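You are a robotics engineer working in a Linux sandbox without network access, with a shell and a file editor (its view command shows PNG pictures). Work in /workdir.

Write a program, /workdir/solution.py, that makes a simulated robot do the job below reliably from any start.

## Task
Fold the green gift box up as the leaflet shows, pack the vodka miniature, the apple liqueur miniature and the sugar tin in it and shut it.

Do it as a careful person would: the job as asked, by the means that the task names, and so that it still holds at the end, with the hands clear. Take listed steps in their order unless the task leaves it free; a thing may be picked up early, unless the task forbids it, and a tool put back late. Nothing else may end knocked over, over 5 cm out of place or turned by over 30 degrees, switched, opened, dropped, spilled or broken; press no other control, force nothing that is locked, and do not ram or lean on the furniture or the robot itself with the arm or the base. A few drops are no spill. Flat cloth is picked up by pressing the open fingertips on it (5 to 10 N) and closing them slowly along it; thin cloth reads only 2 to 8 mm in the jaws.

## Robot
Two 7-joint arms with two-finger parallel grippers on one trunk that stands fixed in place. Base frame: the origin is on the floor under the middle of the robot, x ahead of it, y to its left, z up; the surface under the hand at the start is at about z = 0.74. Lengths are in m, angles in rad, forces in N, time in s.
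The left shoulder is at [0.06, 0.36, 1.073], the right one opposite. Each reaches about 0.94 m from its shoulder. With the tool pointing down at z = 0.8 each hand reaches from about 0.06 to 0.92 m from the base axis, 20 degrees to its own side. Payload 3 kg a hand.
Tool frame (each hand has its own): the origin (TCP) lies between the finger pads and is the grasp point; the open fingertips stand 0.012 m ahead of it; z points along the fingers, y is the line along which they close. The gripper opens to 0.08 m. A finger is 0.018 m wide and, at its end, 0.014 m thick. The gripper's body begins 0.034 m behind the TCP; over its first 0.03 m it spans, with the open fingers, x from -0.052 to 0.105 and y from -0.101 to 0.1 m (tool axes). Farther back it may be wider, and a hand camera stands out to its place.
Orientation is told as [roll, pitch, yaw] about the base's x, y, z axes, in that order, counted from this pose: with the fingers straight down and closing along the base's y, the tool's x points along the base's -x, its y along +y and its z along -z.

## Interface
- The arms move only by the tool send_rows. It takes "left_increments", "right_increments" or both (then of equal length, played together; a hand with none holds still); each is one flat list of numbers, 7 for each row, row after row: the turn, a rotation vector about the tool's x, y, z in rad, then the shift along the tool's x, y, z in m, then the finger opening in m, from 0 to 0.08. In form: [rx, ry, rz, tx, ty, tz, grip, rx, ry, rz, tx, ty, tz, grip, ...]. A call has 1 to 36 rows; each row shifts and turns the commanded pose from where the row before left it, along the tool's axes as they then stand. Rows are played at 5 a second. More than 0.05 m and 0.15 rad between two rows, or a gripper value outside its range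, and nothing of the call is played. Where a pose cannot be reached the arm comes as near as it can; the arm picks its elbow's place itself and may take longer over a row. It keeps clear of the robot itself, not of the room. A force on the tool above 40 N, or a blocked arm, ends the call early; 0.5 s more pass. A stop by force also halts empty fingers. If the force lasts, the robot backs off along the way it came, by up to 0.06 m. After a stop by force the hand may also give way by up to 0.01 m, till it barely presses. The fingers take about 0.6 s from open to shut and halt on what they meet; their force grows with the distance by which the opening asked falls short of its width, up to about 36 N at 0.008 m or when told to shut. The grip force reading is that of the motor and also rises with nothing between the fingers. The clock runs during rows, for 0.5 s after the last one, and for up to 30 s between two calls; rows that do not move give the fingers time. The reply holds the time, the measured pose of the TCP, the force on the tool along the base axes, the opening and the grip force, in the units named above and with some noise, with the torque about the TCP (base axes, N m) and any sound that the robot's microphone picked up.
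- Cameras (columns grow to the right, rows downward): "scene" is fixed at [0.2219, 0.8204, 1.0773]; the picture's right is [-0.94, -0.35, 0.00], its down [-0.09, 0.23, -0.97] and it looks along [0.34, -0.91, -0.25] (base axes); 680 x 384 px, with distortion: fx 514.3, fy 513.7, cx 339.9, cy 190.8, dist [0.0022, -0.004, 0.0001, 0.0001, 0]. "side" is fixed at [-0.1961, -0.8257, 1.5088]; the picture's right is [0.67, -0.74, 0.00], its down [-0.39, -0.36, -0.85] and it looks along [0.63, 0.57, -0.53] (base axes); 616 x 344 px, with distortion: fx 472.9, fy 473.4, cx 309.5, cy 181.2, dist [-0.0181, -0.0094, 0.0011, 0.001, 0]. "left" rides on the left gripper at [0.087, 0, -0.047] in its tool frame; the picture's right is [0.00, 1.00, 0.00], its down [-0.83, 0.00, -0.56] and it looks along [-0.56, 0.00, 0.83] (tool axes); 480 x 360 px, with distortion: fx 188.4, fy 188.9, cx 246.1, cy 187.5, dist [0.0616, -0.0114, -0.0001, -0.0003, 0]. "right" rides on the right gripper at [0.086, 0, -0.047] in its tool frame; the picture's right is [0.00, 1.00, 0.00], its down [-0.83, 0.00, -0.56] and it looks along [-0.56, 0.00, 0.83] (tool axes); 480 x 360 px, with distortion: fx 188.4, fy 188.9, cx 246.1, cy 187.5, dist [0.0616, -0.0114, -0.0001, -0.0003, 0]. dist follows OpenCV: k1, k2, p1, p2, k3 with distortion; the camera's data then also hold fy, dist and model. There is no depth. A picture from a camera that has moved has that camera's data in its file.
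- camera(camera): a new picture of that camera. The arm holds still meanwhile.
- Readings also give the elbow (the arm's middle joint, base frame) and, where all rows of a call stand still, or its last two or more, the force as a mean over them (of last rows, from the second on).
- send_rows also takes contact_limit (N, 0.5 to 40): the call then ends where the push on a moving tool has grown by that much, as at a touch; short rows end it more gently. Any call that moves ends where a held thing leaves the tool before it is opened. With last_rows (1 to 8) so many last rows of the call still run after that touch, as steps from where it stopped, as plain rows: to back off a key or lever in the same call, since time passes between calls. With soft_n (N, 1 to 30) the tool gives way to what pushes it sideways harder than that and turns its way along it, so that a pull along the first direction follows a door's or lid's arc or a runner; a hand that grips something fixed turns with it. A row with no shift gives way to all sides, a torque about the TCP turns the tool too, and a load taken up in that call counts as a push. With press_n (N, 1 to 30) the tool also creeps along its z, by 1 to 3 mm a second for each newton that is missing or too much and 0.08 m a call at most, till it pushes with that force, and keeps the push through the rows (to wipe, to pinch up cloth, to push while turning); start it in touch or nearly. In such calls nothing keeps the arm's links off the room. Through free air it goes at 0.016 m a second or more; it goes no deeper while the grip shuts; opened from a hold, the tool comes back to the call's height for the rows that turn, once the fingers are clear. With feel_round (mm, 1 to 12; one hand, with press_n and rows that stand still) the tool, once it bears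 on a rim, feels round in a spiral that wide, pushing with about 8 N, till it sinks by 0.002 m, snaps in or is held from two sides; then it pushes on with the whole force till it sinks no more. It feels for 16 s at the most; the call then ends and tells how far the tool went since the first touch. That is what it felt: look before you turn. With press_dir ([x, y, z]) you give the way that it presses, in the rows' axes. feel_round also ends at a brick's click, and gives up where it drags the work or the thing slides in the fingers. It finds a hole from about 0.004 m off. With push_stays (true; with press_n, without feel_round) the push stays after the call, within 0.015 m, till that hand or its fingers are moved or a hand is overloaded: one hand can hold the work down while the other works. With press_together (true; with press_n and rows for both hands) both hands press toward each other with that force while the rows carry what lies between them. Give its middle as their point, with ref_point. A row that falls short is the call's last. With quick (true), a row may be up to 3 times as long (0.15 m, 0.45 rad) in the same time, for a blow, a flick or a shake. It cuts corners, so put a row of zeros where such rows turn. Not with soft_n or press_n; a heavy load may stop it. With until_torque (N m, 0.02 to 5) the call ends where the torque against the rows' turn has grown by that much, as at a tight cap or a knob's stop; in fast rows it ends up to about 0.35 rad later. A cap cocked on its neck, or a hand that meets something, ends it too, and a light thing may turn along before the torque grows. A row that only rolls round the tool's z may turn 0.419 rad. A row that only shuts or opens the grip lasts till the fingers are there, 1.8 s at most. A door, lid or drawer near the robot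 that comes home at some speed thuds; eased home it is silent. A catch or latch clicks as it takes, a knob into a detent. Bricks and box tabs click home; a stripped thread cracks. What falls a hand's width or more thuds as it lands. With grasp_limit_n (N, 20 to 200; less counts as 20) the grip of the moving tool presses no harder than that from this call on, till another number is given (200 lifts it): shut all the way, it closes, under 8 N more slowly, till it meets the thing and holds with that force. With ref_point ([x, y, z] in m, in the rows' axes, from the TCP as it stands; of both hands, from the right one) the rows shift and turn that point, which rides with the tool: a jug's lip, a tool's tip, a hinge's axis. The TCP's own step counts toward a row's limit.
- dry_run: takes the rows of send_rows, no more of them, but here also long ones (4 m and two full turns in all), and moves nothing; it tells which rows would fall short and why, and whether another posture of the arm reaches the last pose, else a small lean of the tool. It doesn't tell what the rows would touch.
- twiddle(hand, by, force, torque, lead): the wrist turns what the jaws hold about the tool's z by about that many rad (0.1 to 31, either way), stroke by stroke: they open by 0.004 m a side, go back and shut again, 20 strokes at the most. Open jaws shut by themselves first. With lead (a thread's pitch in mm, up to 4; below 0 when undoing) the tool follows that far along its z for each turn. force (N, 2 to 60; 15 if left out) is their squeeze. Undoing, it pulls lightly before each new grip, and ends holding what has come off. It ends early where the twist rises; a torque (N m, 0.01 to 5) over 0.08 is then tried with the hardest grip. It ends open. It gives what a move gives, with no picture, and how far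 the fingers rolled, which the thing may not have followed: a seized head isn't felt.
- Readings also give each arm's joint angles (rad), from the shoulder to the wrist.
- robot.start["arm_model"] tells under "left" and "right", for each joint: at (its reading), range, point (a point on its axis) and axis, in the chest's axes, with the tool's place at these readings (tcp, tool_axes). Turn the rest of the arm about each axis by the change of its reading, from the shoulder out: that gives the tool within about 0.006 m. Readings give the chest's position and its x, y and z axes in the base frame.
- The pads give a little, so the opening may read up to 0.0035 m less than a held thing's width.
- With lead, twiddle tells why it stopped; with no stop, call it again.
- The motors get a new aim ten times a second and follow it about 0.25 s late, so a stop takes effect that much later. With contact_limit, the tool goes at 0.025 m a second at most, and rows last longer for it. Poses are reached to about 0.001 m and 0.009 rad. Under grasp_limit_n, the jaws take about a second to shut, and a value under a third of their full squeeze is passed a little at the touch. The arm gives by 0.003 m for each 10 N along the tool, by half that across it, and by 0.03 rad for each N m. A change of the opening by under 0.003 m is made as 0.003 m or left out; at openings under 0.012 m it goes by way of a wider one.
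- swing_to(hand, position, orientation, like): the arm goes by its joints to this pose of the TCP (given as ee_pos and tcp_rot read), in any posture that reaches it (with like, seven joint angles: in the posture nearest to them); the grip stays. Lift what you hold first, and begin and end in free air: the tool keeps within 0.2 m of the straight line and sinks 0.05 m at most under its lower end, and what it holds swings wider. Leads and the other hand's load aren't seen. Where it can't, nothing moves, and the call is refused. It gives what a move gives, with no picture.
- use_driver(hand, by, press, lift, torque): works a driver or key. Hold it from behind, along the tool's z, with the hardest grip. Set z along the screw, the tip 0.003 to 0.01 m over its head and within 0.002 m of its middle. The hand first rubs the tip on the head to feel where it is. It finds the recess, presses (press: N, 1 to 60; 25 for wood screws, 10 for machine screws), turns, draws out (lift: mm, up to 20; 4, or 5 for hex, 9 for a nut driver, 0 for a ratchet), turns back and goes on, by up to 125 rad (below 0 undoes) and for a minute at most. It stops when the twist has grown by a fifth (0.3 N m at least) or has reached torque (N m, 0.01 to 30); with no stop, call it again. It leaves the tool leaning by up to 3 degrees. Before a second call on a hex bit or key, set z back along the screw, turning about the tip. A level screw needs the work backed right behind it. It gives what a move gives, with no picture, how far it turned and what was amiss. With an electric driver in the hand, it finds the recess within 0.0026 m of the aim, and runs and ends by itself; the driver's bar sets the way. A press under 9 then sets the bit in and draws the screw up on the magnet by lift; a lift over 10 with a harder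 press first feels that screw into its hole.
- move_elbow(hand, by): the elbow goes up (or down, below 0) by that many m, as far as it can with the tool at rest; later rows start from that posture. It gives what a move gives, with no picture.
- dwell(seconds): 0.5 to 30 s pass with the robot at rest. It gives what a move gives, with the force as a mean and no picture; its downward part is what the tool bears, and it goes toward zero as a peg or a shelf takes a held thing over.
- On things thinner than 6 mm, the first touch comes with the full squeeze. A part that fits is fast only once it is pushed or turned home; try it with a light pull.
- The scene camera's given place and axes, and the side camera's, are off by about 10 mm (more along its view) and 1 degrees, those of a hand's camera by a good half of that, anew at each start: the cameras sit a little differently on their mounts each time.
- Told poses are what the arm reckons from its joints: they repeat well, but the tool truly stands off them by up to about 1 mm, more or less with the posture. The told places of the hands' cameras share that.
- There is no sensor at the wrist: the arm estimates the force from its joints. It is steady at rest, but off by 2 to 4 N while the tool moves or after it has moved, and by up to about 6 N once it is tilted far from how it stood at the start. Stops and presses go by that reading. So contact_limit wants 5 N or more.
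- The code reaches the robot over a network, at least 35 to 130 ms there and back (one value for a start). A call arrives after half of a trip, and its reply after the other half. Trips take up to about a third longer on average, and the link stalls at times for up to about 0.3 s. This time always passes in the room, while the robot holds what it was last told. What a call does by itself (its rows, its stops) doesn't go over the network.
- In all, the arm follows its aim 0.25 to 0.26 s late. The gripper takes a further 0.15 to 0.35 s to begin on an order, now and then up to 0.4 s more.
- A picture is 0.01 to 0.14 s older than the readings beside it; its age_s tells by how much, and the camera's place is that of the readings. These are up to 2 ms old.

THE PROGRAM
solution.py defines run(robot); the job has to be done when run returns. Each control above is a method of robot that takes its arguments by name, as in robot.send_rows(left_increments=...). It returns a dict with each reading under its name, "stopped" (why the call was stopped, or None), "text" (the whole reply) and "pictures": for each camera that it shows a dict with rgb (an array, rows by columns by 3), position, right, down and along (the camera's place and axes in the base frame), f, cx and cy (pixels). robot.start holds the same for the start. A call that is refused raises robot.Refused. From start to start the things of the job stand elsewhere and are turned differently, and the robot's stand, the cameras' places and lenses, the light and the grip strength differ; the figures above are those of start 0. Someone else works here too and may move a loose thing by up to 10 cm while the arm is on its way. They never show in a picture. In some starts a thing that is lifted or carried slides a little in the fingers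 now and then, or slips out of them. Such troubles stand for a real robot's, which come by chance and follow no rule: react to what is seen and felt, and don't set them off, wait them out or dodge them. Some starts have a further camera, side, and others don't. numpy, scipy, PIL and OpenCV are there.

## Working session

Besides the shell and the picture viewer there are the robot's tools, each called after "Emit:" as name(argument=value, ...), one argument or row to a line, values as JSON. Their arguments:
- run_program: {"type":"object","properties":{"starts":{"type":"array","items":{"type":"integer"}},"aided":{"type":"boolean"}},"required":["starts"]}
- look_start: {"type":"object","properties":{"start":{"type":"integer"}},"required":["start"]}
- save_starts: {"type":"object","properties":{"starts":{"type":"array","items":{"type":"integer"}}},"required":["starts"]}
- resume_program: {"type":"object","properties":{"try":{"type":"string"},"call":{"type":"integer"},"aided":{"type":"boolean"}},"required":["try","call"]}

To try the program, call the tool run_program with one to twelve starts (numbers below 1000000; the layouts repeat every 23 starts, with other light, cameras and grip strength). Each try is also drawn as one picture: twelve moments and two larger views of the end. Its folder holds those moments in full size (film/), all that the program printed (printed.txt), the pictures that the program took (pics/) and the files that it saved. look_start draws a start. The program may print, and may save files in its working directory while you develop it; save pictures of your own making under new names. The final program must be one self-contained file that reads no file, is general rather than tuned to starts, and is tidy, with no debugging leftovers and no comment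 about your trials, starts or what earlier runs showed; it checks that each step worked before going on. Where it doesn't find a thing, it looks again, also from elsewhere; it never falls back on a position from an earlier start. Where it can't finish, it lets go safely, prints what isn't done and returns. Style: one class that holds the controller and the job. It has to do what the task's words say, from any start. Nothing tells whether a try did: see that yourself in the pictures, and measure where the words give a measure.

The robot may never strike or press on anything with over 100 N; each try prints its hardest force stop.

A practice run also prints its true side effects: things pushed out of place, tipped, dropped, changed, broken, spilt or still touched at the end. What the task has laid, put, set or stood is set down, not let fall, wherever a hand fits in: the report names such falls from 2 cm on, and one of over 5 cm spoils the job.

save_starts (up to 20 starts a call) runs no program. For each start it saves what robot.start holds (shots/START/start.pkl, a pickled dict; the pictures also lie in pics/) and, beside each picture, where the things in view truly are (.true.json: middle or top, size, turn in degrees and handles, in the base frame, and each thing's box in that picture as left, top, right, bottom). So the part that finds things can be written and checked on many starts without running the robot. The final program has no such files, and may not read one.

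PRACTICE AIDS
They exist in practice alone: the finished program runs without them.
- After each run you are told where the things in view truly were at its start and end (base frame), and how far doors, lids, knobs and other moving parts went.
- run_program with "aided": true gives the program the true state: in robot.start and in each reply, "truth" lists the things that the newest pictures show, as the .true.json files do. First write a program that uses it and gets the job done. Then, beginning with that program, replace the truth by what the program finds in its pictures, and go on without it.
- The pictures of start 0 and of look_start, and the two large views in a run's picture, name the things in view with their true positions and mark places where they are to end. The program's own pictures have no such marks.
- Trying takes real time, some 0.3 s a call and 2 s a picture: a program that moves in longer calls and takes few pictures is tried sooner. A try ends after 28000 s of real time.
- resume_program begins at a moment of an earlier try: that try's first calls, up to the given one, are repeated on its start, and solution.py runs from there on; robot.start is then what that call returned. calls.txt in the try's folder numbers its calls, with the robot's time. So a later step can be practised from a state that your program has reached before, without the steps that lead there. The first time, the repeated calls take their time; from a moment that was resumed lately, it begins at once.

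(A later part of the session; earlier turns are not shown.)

Emit:
run_program(
  starts=[26,43,42,11,5,46,39,44],
  aided=true,
)

```text
start 26: the program crashed; ended at 37 s after 25 calls; force stops 0; side effects: none; picture: runs/058_start26/film.png
truly, at the start (base frame, m): green gift box middle [0.383, -0.113, 0.741], turned -93.0 degrees; vodka miniature middle [0.303, -0.418, 0.75], turned 75.0 degrees; green gift box inside top [0.387, -0.114, 0.743], turned -93.0 degrees; apple liqueur miniature middle [0.514, -0.389, 0.75], turned 63.0 degrees; sugar tin middle [0.583, 0.087, 0.749], turned -23.0 degrees; green gift box left back ear middle [0.48, 0.01, 0.741], turned to 0.0 degrees (shut 90.0, open 0.0); green gift box left lid wing middle [0.573, -0.007, 0.741], turned to 0.0 degrees (shut 90.0, open 0.0); green gift box back wall middle [0.476, -0.118, 0.741], turned to -0.0 degrees (shut 90.0, open 0.0); green gift box lid middle [0.567, -0.122, 0.741], turned to -0.0 degrees (shut 90.0, open 0.0); green gift box left outer wall middle [0.389, 0.021, 0.741], turned to 0.0 degrees (shut 90.0, open 0.0); green gift box left wall top middle [0.391, 0.056, 0.741], turned to 0.0 degrees (shut 90.0, open 0.0); green gift box left inner wall middle [0.392, 0.091, 0.741], turned to 0.0 degrees (shut 90.0, open 0.0); green gift box tuck flap middle [0.655, -0.126, 0.741], turned to -0.0 degrees (shut 90.0, open 0.0); green gift box left front ear middle [0.297, 0.018, 0.741], turned to -0.0 degrees (shut 90.0, open 0.0); green gift box right inner wall middle [0.373, -0.317, 0.741], turned to 0.0 degrees (shut 90.0, open 0.0); green gift box right lid wing middle [0.563, -0.237, 0.741], turned to 0.0 degrees (shut 90.0, open 0.0)
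truly, at the end (base frame, m): green gift box middle [0.383, -0.113, 0.741], turned -93.0 degrees; vodka miniature middle [0.303, -0.418, 0.75], turned 75.0 degrees; green gift box inside top [0.387, -0.114, 0.743], turned -93.0 degrees; apple liqueur miniature middle [0.514, -0.389, 0.75], turned 63.0 degrees; sugar tin middle [0.583, 0.087, 0.749], turned -23.0 degrees; green gift box right inner wall middle [0.373, -0.317, 0.741], turned to 0.0 degrees (shut 90.0, open 0.0); green gift box right wall top middle [0.375, -0.283, 0.741], turned to 0.0 degrees (shut 90.0, open 0.0); green gift box right outer wall middle [0.376, -0.248, 0.741], turned to 0.0 degrees (shut 90.0, open 0.0); green gift box right back ear middle [0.468, -0.245, 0.741], turned to 0.0 degrees (shut 90.0, open 0.0); green gift box right front ear middle [0.285, -0.236, 0.741], turned to -0.0 degrees (shut 90.0, open 0.0); green gift box right lid wing middle [0.563, -0.237, 0.741], turned to 0.0 degrees (shut 90.0, open 0.0)
truly, parts that move: green gift box left back ear turns from 90 (shut) to 0 (open) degrees: 0 at the start, 0 to 0 on the way, 0 at the end; green gift box left lid wing turns from 90 (shut) to 0 (open) degrees: 0 at the start, 0 to 0 on the way, 0 at the end; green gift box back wall turns from 90 (shut) to 0 (open) degrees: -0 at the start, -0 to -0 on the way, -0 at the end; green gift box lid turns from 90 (shut) to 0 (open) degrees: -0 at the start, -0 to -0 on the way, -0 at the end; green gift box left outer wall turns from 90 (shut) to 0 (open) degrees: 0 at the start, 0 to 0 on the way, 0 at the end; green gift box left wall top turns from 90 (shut) to 0 (open) degrees: 0 at the start, 0 to 0 on the way, 0 at the end; green gift box left inner wall turns from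 90 (shut) to 0 (open) degrees: 0 at the start, 0 to 0 on the way, 0 at the end; green gift box tuck flap turns from 90 (shut) to 0 (open) degrees: -0 at the start, -0 to -0 on the way, -0 at the end
Traceback (most recent call last):
  File "solution.py", line 669, in run
    s.swing(hand, shift(z=70) @ G); s.tag = 'above ' + name; s.look([hand])
    ~~~~~~~^^^^^^^^^^^^^^^^^^^^^^^
  File "solution.py", line 213, in swing
    self.call('swing_to', hand=hand, position=[float(v) for v in raised(T)[:3, 3] / 1e3], orientation=[float(v) for v in rpy], like=like)
    ~~~~~~~~~^^^^^^^^^^^^^^^^^^^^^^^^^^^^^^^^^^^^^^^^^^^^^^^^^^^^^^^^^^^^^^^^^^^^^^^^^^^^^^^^^^^^^^^^^^^^^^^^^^^^^^^^^^^^^^^^^^^^^^^^^^^^
  File "solution.py", line 605, in call
    r = super().call(control, **a); s.n += 1; s.take(r)
  File "solution.py", line 135, in call
    reply = getattr(self.robot, control)(**args)
Refused: it found no way there; nothing moved

start 43: the program ran to its end; ended at 85 s after 55 calls; force stops 0; side effects: none; picture: runs/058_start43/film.png
truly, at the start (base frame, m): green gift box middle [0.554, -0.059, 0.741], turned 70.0 degrees; vodka miniature middle [0.599, -0.337, 0.75], turned -93.0 degrees; green gift box inside top [0.55, -0.057, 0.743], turned 70.0 degrees; apple liqueur miniature middle [0.338, -0.18, 0.75], turned -97.0 degrees; sugar tin middle [0.75, 0.105, 0.749], turned 44.0 degrees; green gift box right inner wall middle [0.623, 0.133, 0.741], turned to 0.0 degrees (shut 90.0, open 0.0); green gift box right wall top middle [0.611, 0.101, 0.741], turned to 0.0 degrees (shut 90.0, open 0.0); green gift box right outer wall middle [0.599, 0.068, 0.741], turned to 0.0 degrees (shut 90.0, open 0.0); green gift box right back ear middle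 [0.511, 0.092, 0.741], turned to 0.0 degrees (shut 90.0, open 0.0); green gift box left inner wall middle [0.484, -0.251, 0.741], turned to 0.0 degrees (shut 90.0, open 0.0); green gift box right front ear middle [0.683, 0.03, 0.741], turned to -0.0 degrees (shut 90.0, open 0.0); green gift box left wall top middle [0.496, -0.218, 0.741], turned to 0.0 degrees (shut 90.0, open 0.0); green gift box left front ear middle [0.596, -0.21, 0.741], turned to -0.0 degrees (shut 90.0, open 0.0); green gift box left outer wall middle [0.508, -0.186, 0.741], turned to 0.0 degrees (shut 90.0, open 0.0); green gift box right lid wing middle [0.418, 0.113, 0.741], turned to 0.0 degrees (shut 90.0, open 0.0); green gift box back wall middle [0.466, -0.027, 0.741], turned to -0.0 degrees (shut 90.0, open 0.0)
truly, at the end (base frame, m): green gift box middle [0.554, -0.059, 0.741], turned 70.0 degrees; vodka miniature middle [0.598, -0.337, 0.75], turned -93.0 degrees; green gift box inside top [0.55, -0.057, 0.743], turned 70.0 degrees; apple liqueur miniature middle [0.338, -0.18, 0.75], turned -97.0 degrees; sugar tin middle [0.751, 0.105, 0.749], turned 44.0 degrees; green gift box left lid wing middle [0.34, -0.104, 0.741], turned to 0.0 degrees (shut 90.0, open 0.0); green gift box left back ear middle [0.424, -0.147, 0.741], turned to 0.0 degrees (shut 90.0, open 0.0); green gift box right front ear middle [0.683, 0.03, 0.741], turned to -0.0 degrees (shut 90.0, open 0.0); green gift box right inner wall middle [0.623, 0.133, 0.741], turned to 0.0 degrees (shut 90.0, open 0.0); green gift box right wall top middle [0.611, 0.101, 0.741], turned to 0.0 degrees (shut 90.0, open 0.0); green gift box right outer wall middle [0.599, 0.068, 0.741], turned to 0.0 degrees (shut 90.0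, open 0.0); green gift box left inner wall middle [0.484, -0.251, 0.741], turned to 0.0 degrees (shut 90.0, open 0.0); green gift box left wall top middle [0.496, -0.218, 0.741], turned to 0.0 degrees (shut 90.0, open 0.0); green gift box left outer wall middle [0.508, -0.186, 0.741], turned to 0.0 degrees (shut 90.0, open 0.0); green gift box lid middle [0.38, 0.004, 0.741], turned to -0.0 degrees (shut 90.0, open 0.0); green gift box back wall middle [0.466, -0.027, 0.741], turned to -0.0 degrees (shut 90.0, open 0.0)
truly, parts that move: green gift box right inner wall turns from 90 (shut) to 0 (open) degrees: 0 at the start, 0 to 0 on the way, 0 at the end; green gift box right wall top turns from 90 (shut) to 0 (open) degrees: 0 at the start, 0 to 0 on the way, 0 at the end; green gift box right outer wall turns from 90 (shut) to 0 (open) degrees: 0 at the start, 0 to 0 on the way, 0 at the end; green gift box right back ear turns from 90 (shut) to 0 (open) degrees: 0 at the start, 0 to 0 on the way, 0 at the end; green gift box left inner wall turns from 90 (shut) to 0 (open) degrees: 0 at the start, 0 to 0 on the way, 0 at the end; green gift box right front ear turns from 90 (shut) to 0 (open) degrees: -0 at the start, -0 to -0 on the way, -0 at the end; green gift box left wall top turns from 90 (shut) to 0 (open) degrees: 0 at the start, 0 to 0 on the way, 0 at the end; green gift box left front ear turns from 90 (shut) to 0 (open) degrees: -0 at the start, -0 to -0 on the way, -0 at the end
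vodka miniature 41.5
apple liqueur miniature 41.5
sugar tin 44.900000000000006

start 42: the program ran to its end; ended at 85 s after 55 calls; force stops 0; side effects: none; picture: runs/058_start42/film.png
truly, at the start (base frame, m): green gift box middle [0.466, 0.109, 0.741], turned -51.0 degrees; vodka miniature middle [0.515, -0.16, 0.75], turned -29.0 degrees; green gift box inside top [0.469, 0.111, 0.743], turned -51.0 degrees; apple liqueur miniature middle [0.651, -0.108, 0.75], turned 41.0 degrees; sugar tin middle [0.596, 0.414, 0.749], turned -49.0 degrees; green gift box right inner wall middle [0.594, -0.05, 0.741], turned to 0.0 degrees (shut 90.0, open 0.0); green gift box right front ear middle [0.475, -0.048, 0.741], turned to -0.0 degrees (shut 90.0, open 0.0); green gift box right wall top middle [0.573, -0.023, 0.741], turned to 0.0 degrees (shut 90.0, open 0.0); green gift box right outer wall middle [0.551, 0.004, 0.741], turned to 0.0 degrees (shut 90.0, open 0.0); green gift box right back ear middle [0.617, 0.067, 0.741], turned to 0.0 degrees (shut 90.0, open 0.0); green gift box front wall middle [0.394, 0.05, 0.741], turned to 0.0 degrees (shut 90.0, open 0.0); green gift box left lid wing middle [0.537, 0.315, 0.741], turned to 0.0 degrees (shut 90.0, open 0.0); green gift box lid middle [0.609, 0.225, 0.741], turned to -0.0 degrees (shut 90.0, open 0.0); green gift box tuck flap middle [0.677, 0.28, 0.741], turned to -0.0 degrees (shut 90.0, open 0.0); green gift box left back ear middle [0.457, 0.265, 0.741], turned to 0.0 degrees (shut 90.0, open 0.0); green gift box back wall middle [0.538, 0.167, 0.741], turned to -0.0 degrees (shut 90.0, open 0.0)
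truly, at the end (base frame, m): green gift box middle [0.466, 0.109, 0.741], turned -51.0 degrees; vodka miniature middle [0.515, -0.16, 0.75], turned -29.0 degrees; green gift box inside top [0.469, 0.111, 0.743], turned -51.0 degrees; apple liqueur miniature middle [0.651, -0.108, 0.75], turned 41.0 degrees; sugar tin middle [0.596, 0.414, 0.749], turned -49.0 degrees; green gift box right inner wall middle [0.594, -0.05, 0.741], turned to 0.0 degrees (shut 90.0, open 0.0); green gift box left lid wing middle [0.537, 0.315, 0.741], turned to 0.0 degrees (shut 90.0, open 0.0); green gift box right wall top middle [0.573, -0.023, 0.741], turned to 0.0 degrees (shut 90.0, open 0.0); green gift box right outer wall middle [0.551, 0.004, 0.741], turned to 0.0 degrees (shut 90.0, open 0.0); green gift box tuck flap middle [0.677, 0.28, 0.741], turned to -0.0 degrees (shut 90.0, open 0.0); green gift box right back ear middle [0.617, 0.067, 0.741], turned to 0.0 degrees (shut 90.0, open 0.0); green gift box right front ear middle [0.475, -0.048, 0.741], turned to -0.0 degrees (shut 90.0, open 0.0); green gift box lid middle [0.609, 0.225, 0.741], turned to -0.0 degrees (shut 90.0, open 0.0); green gift box left back ear middle [0.457, 0.265, 0.741], turned to 0.0 degrees (shut 90.0, open 0.0); green gift box right lid wing middle [0.682, 0.136, 0.741], turned to 0.0 degrees (shut 90.0, open 0.0); green gift box back wall middle [0.538, 0.167, 0.741], turned to -0.0 degrees (shut 90.0, open 0.0)
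truly, parts that move: green gift box right inner wall turns from 90 (shut) to 0 (open) degrees: 0 at the start, 0 to 0 on the way, 0 at the end; green gift box right front ear turns from 90 (shut) to 0 (open) degrees: -0 at the start, -0 to -0 on the way, -0 at the end; green gift box right wall top turns from 90 (shut) to 0 (open) degrees: 0 at the start, 0 to 0 on the way, 0 at the end; green gift box right outer wall turns from 90 (shut) to 0 (open) degrees: 0 at the start, 0 to 0 on the way, 0 at the end; green gift box right back ear turns from 90 (shut) to 0 (open) degrees: 0 at the start, 0 to 0 on the way, 0 at the end; green gift box front wall turns from 90 (shut) to 0 (open) degrees: 0 at the start, 0 to 0 on the way, 0 at the end; green gift box left lid wing turns from 90 (shut) to 0 (open) degrees: 0 at the start, 0 to 0 on the way, 0 at the end; green gift box lid turns from 90 (shut) to 0 (open) degrees: -0 at the start, -0 to -0 on the way, -0 at the end
vodka miniature 41.8
apple liqueur miniature 41.8
sugar tin 45.0

start 11: the program ran to its end; ended at 90 s after 55 calls; force stops 0; side effects: none; picture: runs/058_start11/film.png
truly, at the start (base frame, m): green gift box middle [0.403, 0.173, 0.741], turned -111.0 degrees; vodka miniature middle [0.317, -0.129, 0.75], turned -10.0 degrees; green gift box inside top [0.406, 0.172, 0.743], turned -111.0 degrees; apple liqueur miniature middle [0.438, -0.104, 0.75], turned -62.0 degrees; sugar tin middle [0.524, 0.457, 0.749], turned 175.0 degrees; green gift box right lid wing middle [0.534, -0.001, 0.741], turned to 0.0 degrees (shut 90.0, open 0.0); green gift box right back ear middle [0.442, 0.021, 0.741], turned to 0.0 degrees (shut 90.0, open 0.0); green gift box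 right inner wall middle [0.329, -0.017, 0.741], turned to 0.0 degrees (shut 90.0, open 0.0); green gift box right wall top middle [0.341, 0.015, 0.741], turned to 0.0 degrees (shut 90.0, open 0.0); green gift box right outer wall middle [0.354, 0.047, 0.741], turned to 0.0 degrees (shut 90.0, open 0.0); green gift box lid middle [0.575, 0.107, 0.741], turned to -0.0 degrees (shut 90.0, open 0.0); green gift box back wall middle [0.489, 0.14, 0.741], turned to -0.0 degrees (shut 90.0, open 0.0); green gift box left inner wall middle [0.476, 0.364, 0.741], turned to 0.0 degrees (shut 90.0, open 0.0); green gift box left wall top middle [0.464, 0.332, 0.741], turned to 0.0 degrees (shut 90.0, open 0.0); green gift box tuck flap middle [0.656, 0.075, 0.741], turned to -0.0 degrees (shut 90.0, open 0.0); green gift box left outer wall middle [0.451, 0.299, 0.741], turned to 0.0 degrees (shut 90.0, open 0.0)
truly, at the end (base frame, m): green gift box middle [0.403, 0.173, 0.741], turned -111.0 degrees; vodka miniature middle [0.317, -0.129, 0.75], turned -10.0 degrees; green gift box inside top [0.406, 0.172, 0.743], turned -111.0 degrees; apple liqueur miniature middle [0.438, -0.104, 0.75], turned -62.0 degrees; sugar tin middle [0.524, 0.456, 0.749], turned 175.0 degrees; green gift box left inner wall middle [0.476, 0.364, 0.741], turned to 0.0 degrees (shut 90.0, open 0.0); green gift box right back ear middle [0.442, 0.021, 0.741], turned to 0.0 degrees (shut 90.0, open 0.0); green gift box right inner wall middle [0.329, -0.017, 0.741], turned to 0.0 degrees (shut 90.0, open 0.0); green gift box left wall top middle [0.464, 0.332, 0.741], turned to 0.0 degrees (shut 90.0, open 0.0); green gift box right lid wing middle [0.534, -0.001, 0.741], turned to 0.0 degrees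 (shut 90.0, open 0.0); green gift box right wall top middle [0.341, 0.015, 0.741], turned to 0.0 degrees (shut 90.0, open 0.0); green gift box right outer wall middle [0.354, 0.047, 0.741], turned to 0.0 degrees (shut 90.0, open 0.0); green gift box left outer wall middle [0.451, 0.299, 0.741], turned to 0.0 degrees (shut 90.0, open 0.0); green gift box left back ear middle [0.534, 0.259, 0.741], turned to 0.0 degrees (shut 90.0, open 0.0); green gift box left front ear middle [0.363, 0.325, 0.741], turned to -0.0 degrees (shut 90.0, open 0.0); green gift box back wall middle [0.489, 0.14, 0.741], turned to -0.0 degrees (shut 90.0, open 0.0)
truly, parts that move: green gift box right lid wing turns from 90 (shut) to 0 (open) degrees: 0 at the start, 0 to 0 on the way, 0 at the end; green gift box right back ear turns from 90 (shut) to 0 (open) degrees: 0 at the start, 0 to 0 on the way, 0 at the end; green gift box right inner wall turns from 90 (shut) to 0 (open) degrees: 0 at the start, 0 to 0 on the way, 0 at the end; green gift box right wall top turns from 90 (shut) to 0 (open) degrees: 0 at the start, 0 to 0 on the way, 0 at the end; green gift box right outer wall turns from 90 (shut) to 0 (open) degrees: 0 at the start, 0 to 0 on the way, 0 at the end; green gift box lid turns from 90 (shut) to 0 (open) degrees: -0 at the start, -0 to -0 on the way, -0 at the end; green gift box back wall turns from 90 (shut) to 0 (open) degrees: -0 at the start, -0 to -0 on the way, -0 at the end; green gift box left inner wall turns from 90 (shut) to 0 (open) degrees: 0 at the start, 0 to 0 on the way, 0 at the end
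vodka miniature 41.4
apple liqueur miniature 41.4
sugar tin 45.1

start 5: the program ran to its end; ended at 89 s after 55 calls; force stops 0; side effects: none; picture: runs/058_start5/film.png
truly, at the start (base frame, m): green gift box middle [0.471, 0.147, 0.741], turned -79.0 degrees; vodka miniature middle [0.66, -0.153, 0.75], turned 3.0 degrees; green gift box inside top [0.475, 0.148, 0.743], turned -79.0 degrees; apple liqueur miniature middle [0.69, -0.038, 0.75], turned -108.0 degrees; sugar tin middle [0.605, 0.422, 0.749], turned 95.0 degrees; green gift box left wall top middle [0.44, 0.314, 0.741], turned to 0.0 degrees (shut 90.0, open 0.0); green gift box left back ear middle [0.538, 0.289, 0.741], turned to 0.0 degrees (shut 90.0, open 0.0); green gift box left outer wall middle [0.446, 0.28, 0.741], turned to 0.0 degrees (shut 90.0, open 0.0); green gift box left inner wall middle [0.433, 0.348, 0.741], turned to 0.0 degrees (shut 90.0, open 0.0); green gift box left lid wing middle [0.632, 0.295, 0.741], turned to 0.0 degrees (shut 90.0, open 0.0); green gift box left front ear middle [0.357, 0.255, 0.741], turned to -0.0 degrees (shut 90.0, open 0.0); green gift box back wall middle [0.563, 0.165, 0.741], turned to -0.0 degrees (shut 90.0, open 0.0); green gift box right inner wall middle [0.509, -0.053, 0.741], turned to 0.0 degrees (shut 90.0, open 0.0); green gift box right wall top middle [0.503, -0.02, 0.741], turned to 0.0 degrees (shut 90.0, open 0.0); green gift box right back ear middle [0.585, 0.039, 0.741], turned to 0.0 degrees (shut 90.0, open 0.0); green gift box lid middle [0.653, 0.182, 0.741], turned to -0.0 degrees (shut 90.0, open 0.0)
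truly, at the end (base frame, m): green gift box middle [0.471, 0.147, 0.741], turned -79.0 degrees; vodka miniature middle [0.66, -0.153, 0.75], turned 3.0 degrees; green gift box inside top [0.475, 0.148, 0.743], turned -79.0 degrees; apple liqueur miniature middle [0.746, -0.077, 0.75], turned -108.0 degrees; sugar tin middle [0.605, 0.422, 0.749], turned 95.0 degrees; green gift box right lid wing middle [0.675, 0.068, 0.741], turned to 0.0 degrees (shut 90.0, open 0.0); green gift box right back ear middle [0.585, 0.039, 0.741], turned to 0.0 degrees (shut 90.0, open 0.0); green gift box left lid wing middle [0.632, 0.295, 0.741], turned to 0.0 degrees (shut 90.0, open 0.0); green gift box left back ear middle [0.538, 0.289, 0.741], turned to 0.0 degrees (shut 90.0, open 0.0); green gift box right inner wall middle [0.509, -0.053, 0.741], turned to 0.0 degrees (shut 90.0, open 0.0); green gift box right wall top middle [0.503, -0.02, 0.741], turned to 0.0 degrees (shut 90.0, open 0.0); green gift box left inner wall middle [0.433, 0.348, 0.741], turned to 0.0 degrees (shut 90.0, open 0.0); green gift box right outer wall middle [0.497, 0.015, 0.741], turned to 0.0 degrees (shut 90.0, open 0.0); green gift box left wall top middle [0.44, 0.314, 0.741], turned to 0.0 degrees (shut 90.0, open 0.0); green gift box left outer wall middle [0.446, 0.28, 0.741], turned to 0.0 degrees (shut 90.0, open 0.0); green gift box lid middle [0.653, 0.182, 0.741], turned to -0.0 degrees (shut 90.0, open 0.0)
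truly, parts that move: green gift box left wall top turns from 90 (shut) to 0 (open) degrees: 0 at the start, 0 to 0 on the way, 0 at the end; green gift box left back ear turns from 90 (shut) to 0 (open) degrees: 0 at the start, 0 to 0 on the way, 0 at the end; green gift box left outer wall turns from 90 (shut) to 0 (open) degrees: 0 at the start, 0 to 0 on the way, 0 at the end; green gift box left inner wall turns from 90 (shut) to 0 (open) degrees: 0 at the start, 0 to 0 on the way, 0 at the end; green gift box left lid wing turns from 90 (shut) to 0 (open) degrees: 0 at the start, 0 to 0 on the way, 0 at the end; green gift box left front ear turns from 90 (shut) to 0 (open) degrees: -0 at the start, -0 to -0 on the way, -0 at the end; green gift box back wall turns from 90 (shut) to 0 (open) degrees: -0 at the start, -0 to -0 on the way, -0 at the end; green gift box right inner wall turns from 90 (shut) to 0 (open) degrees: 0 at the start, 0 to 0 on the way, 0 at the end
vodka miniature 41.4
apple liqueur miniature 0.0
sugar tin 44.900000000000006

start 46: the program ran to its end; ended at 85 s after 55 calls; force stops 0; side effects: none; picture: runs/058_start46/film.png
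truly, at the start (base frame, m): green gift box middle [0.609, 0.087, 0.741], turned 177.0 degrees; vodka miniature middle [0.418, -0.301, 0.75], turned 7.0 degrees; green gift box inside top [0.609, 0.083, 0.743], turned 177.0 degrees; apple liqueur miniature middle [0.411, -0.168, 0.75], turned 66.0 degrees; sugar tin middle [0.715, 0.314, 0.749], turned -162.0 degrees; green gift box right front ear middle [0.486, 0.184, 0.741], turned to -0.0 degrees (shut 90.0, open 0.0); green gift box right outer wall middle [0.474, 0.093, 0.741], turned to 0.0 degrees (shut 90.0, open 0.0); green gift box right wall top middle [0.439, 0.094, 0.741], turned to 0.0 degrees (shut 90.0, open 0.0); green gift box front wall middle [0.613, 0.179, 0.741], turned to 0.0 degrees (shut 90.0, open 0.0); green gift box right inner wall middle [0.405, 0.096, 0.741], turned to 0.0 degrees (shut 90.0, open 0.0); green gift box tuck flap middle [0.597, -0.185, 0.741], turned to -0.0 degrees (shut 90.0, open 0.0); green gift box right back ear middle [0.477, 0.001, 0.741], turned to 0.0 degrees (shut 90.0, open 0.0); green gift box lid middle [0.6, -0.098, 0.741], turned to -0.0 degrees (shut 90.0, open 0.0); green gift box right lid wing middle [0.485, -0.093, 0.741], turned to 0.0 degrees (shut 90.0, open 0.0); green gift box back wall middle [0.605, -0.006, 0.741], turned to -0.0 degrees (shut 90.0, open 0.0); green gift box left front ear middle [0.74, 0.173, 0.741], turned to -0.0 degrees (shut 90.0, open 0.0)
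truly, at the end (base frame, m): green gift box middle [0.609, 0.087, 0.741], turned 177.0 degrees; vodka miniature middle [0.418, -0.301, 0.75], turned 7.0 degrees; green gift box inside top [0.609, 0.083, 0.743], turned 177.0 degrees; apple liqueur miniature middle [0.411, -0.168, 0.75], turned 66.0 degrees; sugar tin middle [0.715, 0.314, 0.749], turned -162.0 degrees; green gift box right lid wing middle [0.485, -0.093, 0.741], turned to 0.0 degrees (shut 90.0, open 0.0); green gift box left front ear middle [0.74, 0.173, 0.741], turned to -0.0 degrees (shut 90.0, open 0.0); green gift box front wall middle [0.613, 0.179, 0.741], turned to 0.0 degrees (shut 90.0, open 0.0); green gift box right back ear middle [0.477, 0.001, 0.741], turned to 0.0 degrees (shut 90.0, open 0.0); green gift box tuck flap middle [0.597, -0.185, 0.741], turned to -0.0 degrees (shut 90.0, open 0.0); green gift box lid middle [0.6, -0.098, 0.741], turned to -0.0 degrees (shut 90.0, open 0.0); green gift box left outer wall middle [0.744, 0.081, 0.741], turned to 0.0 degrees (shut 90.0, open 0.0); green gift box left wall top middle [0.778, 0.079, 0.741], turned to 0.0 degrees (shut 90.0, open 0.0); green gift box back wall middle [0.605, -0.006, 0.741], turned to -0.0 degrees (shut 90.0, open 0.0); green gift box left inner wall middle [0.813, 0.078, 0.741], turned to 0.0 degrees (shut 90.0, open 0.0); green gift box right wall top middle [0.439, 0.094, 0.741], turned to 0.0 degrees (shut 90.0, open 0.0)
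truly, parts that move: green gift box right front ear turns from 90 (shut) to 0 (open) degrees: -0 at the start, -0 to -0 on the way, -0 at the end; green gift box right outer wall turns from 90 (shut) to 0 (open) degrees: 0 at the start, 0 to 0 on the way, 0 at the end; green gift box right wall top turns from 90 (shut) to 0 (open) degrees: 0 at the start, 0 to 0 on the way, 0 at the end; green gift box front wall turns from 90 (shut) to 0 (open) degrees: 0 at the start, 0 to 0 on the way, 0 at the end; green gift box right inner wall turns from 90 (shut) to 0 (open) degrees: 0 at the start, 0 to 0 on the way, 0 at the end; green gift box tuck flap turns from 90 (shut) to 0 (open) degrees: -0 at the start, -0 to -0 on the way, -0 at the end; green gift box right back ear turns from 90 (shut) to 0 (open) degrees: 0 at the start, 0 to 0 on the way, 0 at the end; green gift box lid turns from 90 (shut) to 0 (open) degrees: -0 at the start, -0 to -0 on the way, -0 at the end
vodka miniature 41.6
apple liqueur miniature 41.6
sugar tin 45.199999999999996

start 39: the program ran to its end; ended at 85 s after 55 calls; force stops 0; side effects: none; picture: runs/058_start39/film.png
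truly, at the start (base frame, m): green gift box middle [0.479, 0.112, 0.741], turned -75.0 degrees; vodka miniature middle [0.741, -0.074, 0.75], turned -29.0 degrees; green gift box inside top [0.482, 0.113, 0.743], turned -75.0 degrees; apple liqueur miniature middle [0.506, -0.212, 0.75], turned -107.0 degrees; sugar tin middle [0.622, 0.403, 0.749], turned 28.0 degrees; green gift box right inner wall middle [0.531, -0.085, 0.741], turned to 0.0 degrees (shut 90.0, open 0.0); green gift box right wall top middle [0.522, -0.052, 0.741], turned to 0.0 degrees (shut 90.0, open 0.0); green gift box right front ear middle [0.422, -0.035, 0.741], turned to -0.0 degrees (shut 90.0, open 0.0); green gift box right outer wall middle [0.513, -0.018, 0.741], turned to 0.0 degrees (shut 90.0, open 0.0); green gift box left back ear middle [0.535, 0.259, 0.741], turned to 0.0 degrees (shut 90.0, open 0.0); green gift box left outer wall middle [0.444, 0.243, 0.741], turned to 0.0 degrees (shut 90.0, open 0.0); green gift box left wall top middle [0.435, 0.276, 0.741], turned to 0.0 degrees (shut 90.0, open 0.0); green gift box left inner wall middle [0.426, 0.309, 0.741], turned to 0.0 degrees (shut 90.0, open 0.0); green gift box right back ear middle [0.6, 0.012, 0.741], turned to 0.0 degrees (shut 90.0, open 0.0); green gift box left lid wing middle [0.628, 0.271, 0.741], turned to 0.0 degrees (shut 90.0, open 0.0); green gift box back wall middle [0.569, 0.136, 0.741], turned to -0.0 degrees (shut 90.0, open 0.0)
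truly, at the end (base frame, m): green gift box middle [0.479, 0.112, 0.741], turned -75.0 degrees; vodka miniature middle [0.74, -0.074, 0.75], turned -29.0 degrees; green gift box inside top [0.482, 0.113, 0.743], turned -75.0 degrees; apple liqueur miniature middle [0.505, -0.212, 0.75], turned -107.0 degrees; sugar tin middle [0.622, 0.403, 0.749], turned 28.0 degrees; green gift box right inner wall middle [0.531, -0.085, 0.741], turned to 0.0 degrees (shut 90.0, open 0.0); green gift box left lid wing middle [0.628, 0.271, 0.741], turned to 0.0 degrees (shut 90.0, open 0.0); green gift box right wall top middle [0.522, -0.052, 0.741], turned to 0.0 degrees (shut 90.0, open 0.0); green gift box left back ear middle [0.535, 0.259, 0.741], turned to 0.0 degrees (shut 90.0, open 0.0); green gift box right outer wall middle [0.513, -0.018, 0.741], turned to 0.0 degrees (shut 90.0, open 0.0); green gift box right front ear middle [0.422, -0.035, 0.741], turned to -0.0 degrees (shut 90.0, open 0.0); green gift box left inner wall middle [0.426, 0.309, 0.741], turned to 0.0 degrees (shut 90.0, open 0.0); green gift box left wall top middle [0.435, 0.276, 0.741], turned to 0.0 degrees (shut 90.0, open 0.0); green gift box left outer wall middle [0.444, 0.243, 0.741], turned to 0.0 degrees (shut 90.0, open 0.0); green gift box right back ear middle [0.6, 0.012, 0.741], turned to 0.0 degrees (shut 90.0, open 0.0); green gift box lid middle [0.657, 0.159, 0.741], turned to -0.0 degrees (shut 90.0, open 0.0)
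truly, parts that move: green gift box right inner wall turns from 90 (shut) to 0 (open) degrees: 0 at the start, 0 to 0 on the way, 0 at the end; green gift box right wall top turns from 90 (shut) to 0 (open) degrees: 0 at the start, 0 to 0 on the way, 0 at the end; green gift box right front ear turns from 90 (shut) to 0 (open) degrees: -0 at the start, -0 to -0 on the way, -0 at the end; green gift box right outer wall turns from 90 (shut) to 0 (open) degrees: 0 at the start, 0 to 0 on the way, 0 at the end; green gift box left back ear turns from 90 (shut) to 0 (open) degrees: 0 at the start, 0 to 0 on the way, 0 at the end; green gift box left outer wall turns from 90 (shut) to 0 (open) degrees: 0 at the start, 0 to 0 on the way, 0 at the end; green gift box left wall top turns from 90 (shut) to 0 (open) degrees: 0 at the start, 0 to 0 on the way, 0 at the end; green gift box left inner wall turns from 90 (shut) to 0 (open) degrees: 0 at the start, 0 to 0 on the way, 0 at the end
vodka miniature 41.8
apple liqueur miniature 41.8
sugar tin 45.199999999999996

start 44: the program crashed; ended at 32 s after 25 calls; force stops 0; side effects: none; picture: runs/058_start44/film.png
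truly, at the start (base frame, m): green gift box middle [0.533, -0.091, 0.741], turned -124.0 degrees; vodka miniature middle [0.319, -0.316, 0.75], turned -153.0 degrees; green gift box inside top [0.536, -0.093, 0.743], turned -124.0 degrees; apple liqueur miniature middle [0.455, -0.368, 0.75], turned 140.0 degrees; sugar tin middle [0.717, 0.214, 0.749], turned 1.0 degrees; green gift box right back ear middle [0.537, -0.248, 0.741], turned to 0.0 degrees (shut 90.0, open 0.0); green gift box right lid wing middle [0.621, -0.291, 0.741], turned to 0.0 degrees (shut 90.0, open 0.0); green gift box right inner wall middle [0.418, -0.26, 0.741], turned to 0.0 degrees (shut 90.0, open 0.0); green gift box right wall top middle [0.437, -0.231, 0.741], turned to 0.0 degrees (shut 90.0, open 0.0); green gift box front wall middle [0.457, -0.039, 0.741], turned to 0.0 degrees (shut 90.0, open 0.0); green gift box right outer wall middle [0.457, -0.203, 0.741], turned to 0.0 degrees (shut 90.0, open 0.0); green gift box left front ear middle [0.529, 0.066, 0.741], turned to -0.0 degrees (shut 90.0, open 0.0); green gift box right front ear middle [0.385, -0.144, 0.741], turned to -0.0 degrees (shut 90.0, open 0.0); green gift box left outer wall middle [0.609, 0.02, 0.741], turned to 0.0 degrees (shut 90.0, open 0.0); green gift box back wall middle [0.61, -0.144, 0.741], turned to -0.0 degrees (shut 90.0, open 0.0); green gift box lid middle [0.685, -0.195, 0.741], turned to -0.0 degrees (shut 90.0, open 0.0)
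truly, at the end (base frame, m): green gift box middle [0.533, -0.091, 0.741], turned -124.0 degrees; vodka miniature middle [0.319, -0.316, 0.75], turned -153.0 degrees; green gift box inside top [0.536, -0.093, 0.743], turned -124.0 degrees; apple liqueur miniature middle [0.455, -0.368, 0.75], turned 140.0 degrees; sugar tin middle [0.717, 0.214, 0.749], turned 1.0 degrees; green gift box right inner wall middle [0.418, -0.26, 0.741], turned to 0.0 degrees (shut 90.0, open 0.0); green gift box right wall top middle [0.437, -0.231, 0.741], turned to 0.0 degrees (shut 90.0, open 0.0); green gift box right back ear middle [0.537, -0.248, 0.741], turned to 0.0 degrees (shut 90.0, open 0.0); green gift box right outer wall middle [0.457, -0.203, 0.741], turned to 0.0 degrees (shut 90.0, open 0.0); green gift box right lid wing middle [0.621, -0.291, 0.741], turned to 0.0 degrees (shut 90.0, open 0.0); green gift box right front ear middle [0.385, -0.144, 0.741], turned to -0.0 degrees (shut 90.0, open 0.0)
truly, parts that move: green gift box right back ear turns from 90 (shut) to 0 (open) degrees: 0 at the start, 0 to 0 on the way, 0 at the end; green gift box right lid wing turns from 90 (shut) to 0 (open) degrees: 0 at the start, 0 to 0 on the way, 0 at the end; green gift box right inner wall turns from 90 (shut) to 0 (open) degrees: 0 at the start, 0 to 0 on the way, 0 at the end; green gift box right wall top turns from 90 (shut) to 0 (open) degrees: 0 at the start, 0 to 0 on the way, 0 at the end; green gift box front wall turns from 90 (shut) to 0 (open) degrees: 0 at the start, 0 to 0 on the way, 0 at the end; green gift box right outer wall turns from 90 (shut) to 0 (open) degrees: 0 at the start, 0 to 0 on the way, 0 at the end; green gift box left front ear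 turns from 90 (shut) to 0 (open) degrees: -0 at the start, -0 to -0 on the way, -0 at the end; green gift box right front ear turns from 90 (shut) to 0 (open) degrees: -0 at the start, -0 to -0 on the way, -0 at the end
Traceback (most recent call last):
  File "solution.py", line 669, in run
    s.swing(hand, shift(z=70) @ G); s.tag = 'above ' + name; s.look([hand])
    ~~~~~~~^^^^^^^^^^^^^^^^^^^^^^^
  File "solution.py", line 213, in swing
    self.call('swing_to', hand=hand, position=[float(v) for v in raised(T)[:3, 3] / 1e3], orientation=[float(v) for v in rpy], like=like)
    ~~~~~~~~~^^^^^^^^^^^^^^^^^^^^^^^^^^^^^^^^^^^^^^^^^^^^^^^^^^^^^^^^^^^^^^^^^^^^^^^^^^^^^^^^^^^^^^^^^^^^^^^^^^^^^^^^^^^^^^^^^^^^^^^^^^^^
  File "solution.py", line 605, in call
    r = super().call(control, **a); s.n += 1; s.take(r)
  File "solution.py", line 135, in call
    reply = getattr(self.robot, control)(**args)
Refused: it found no way there; nothing moved
```

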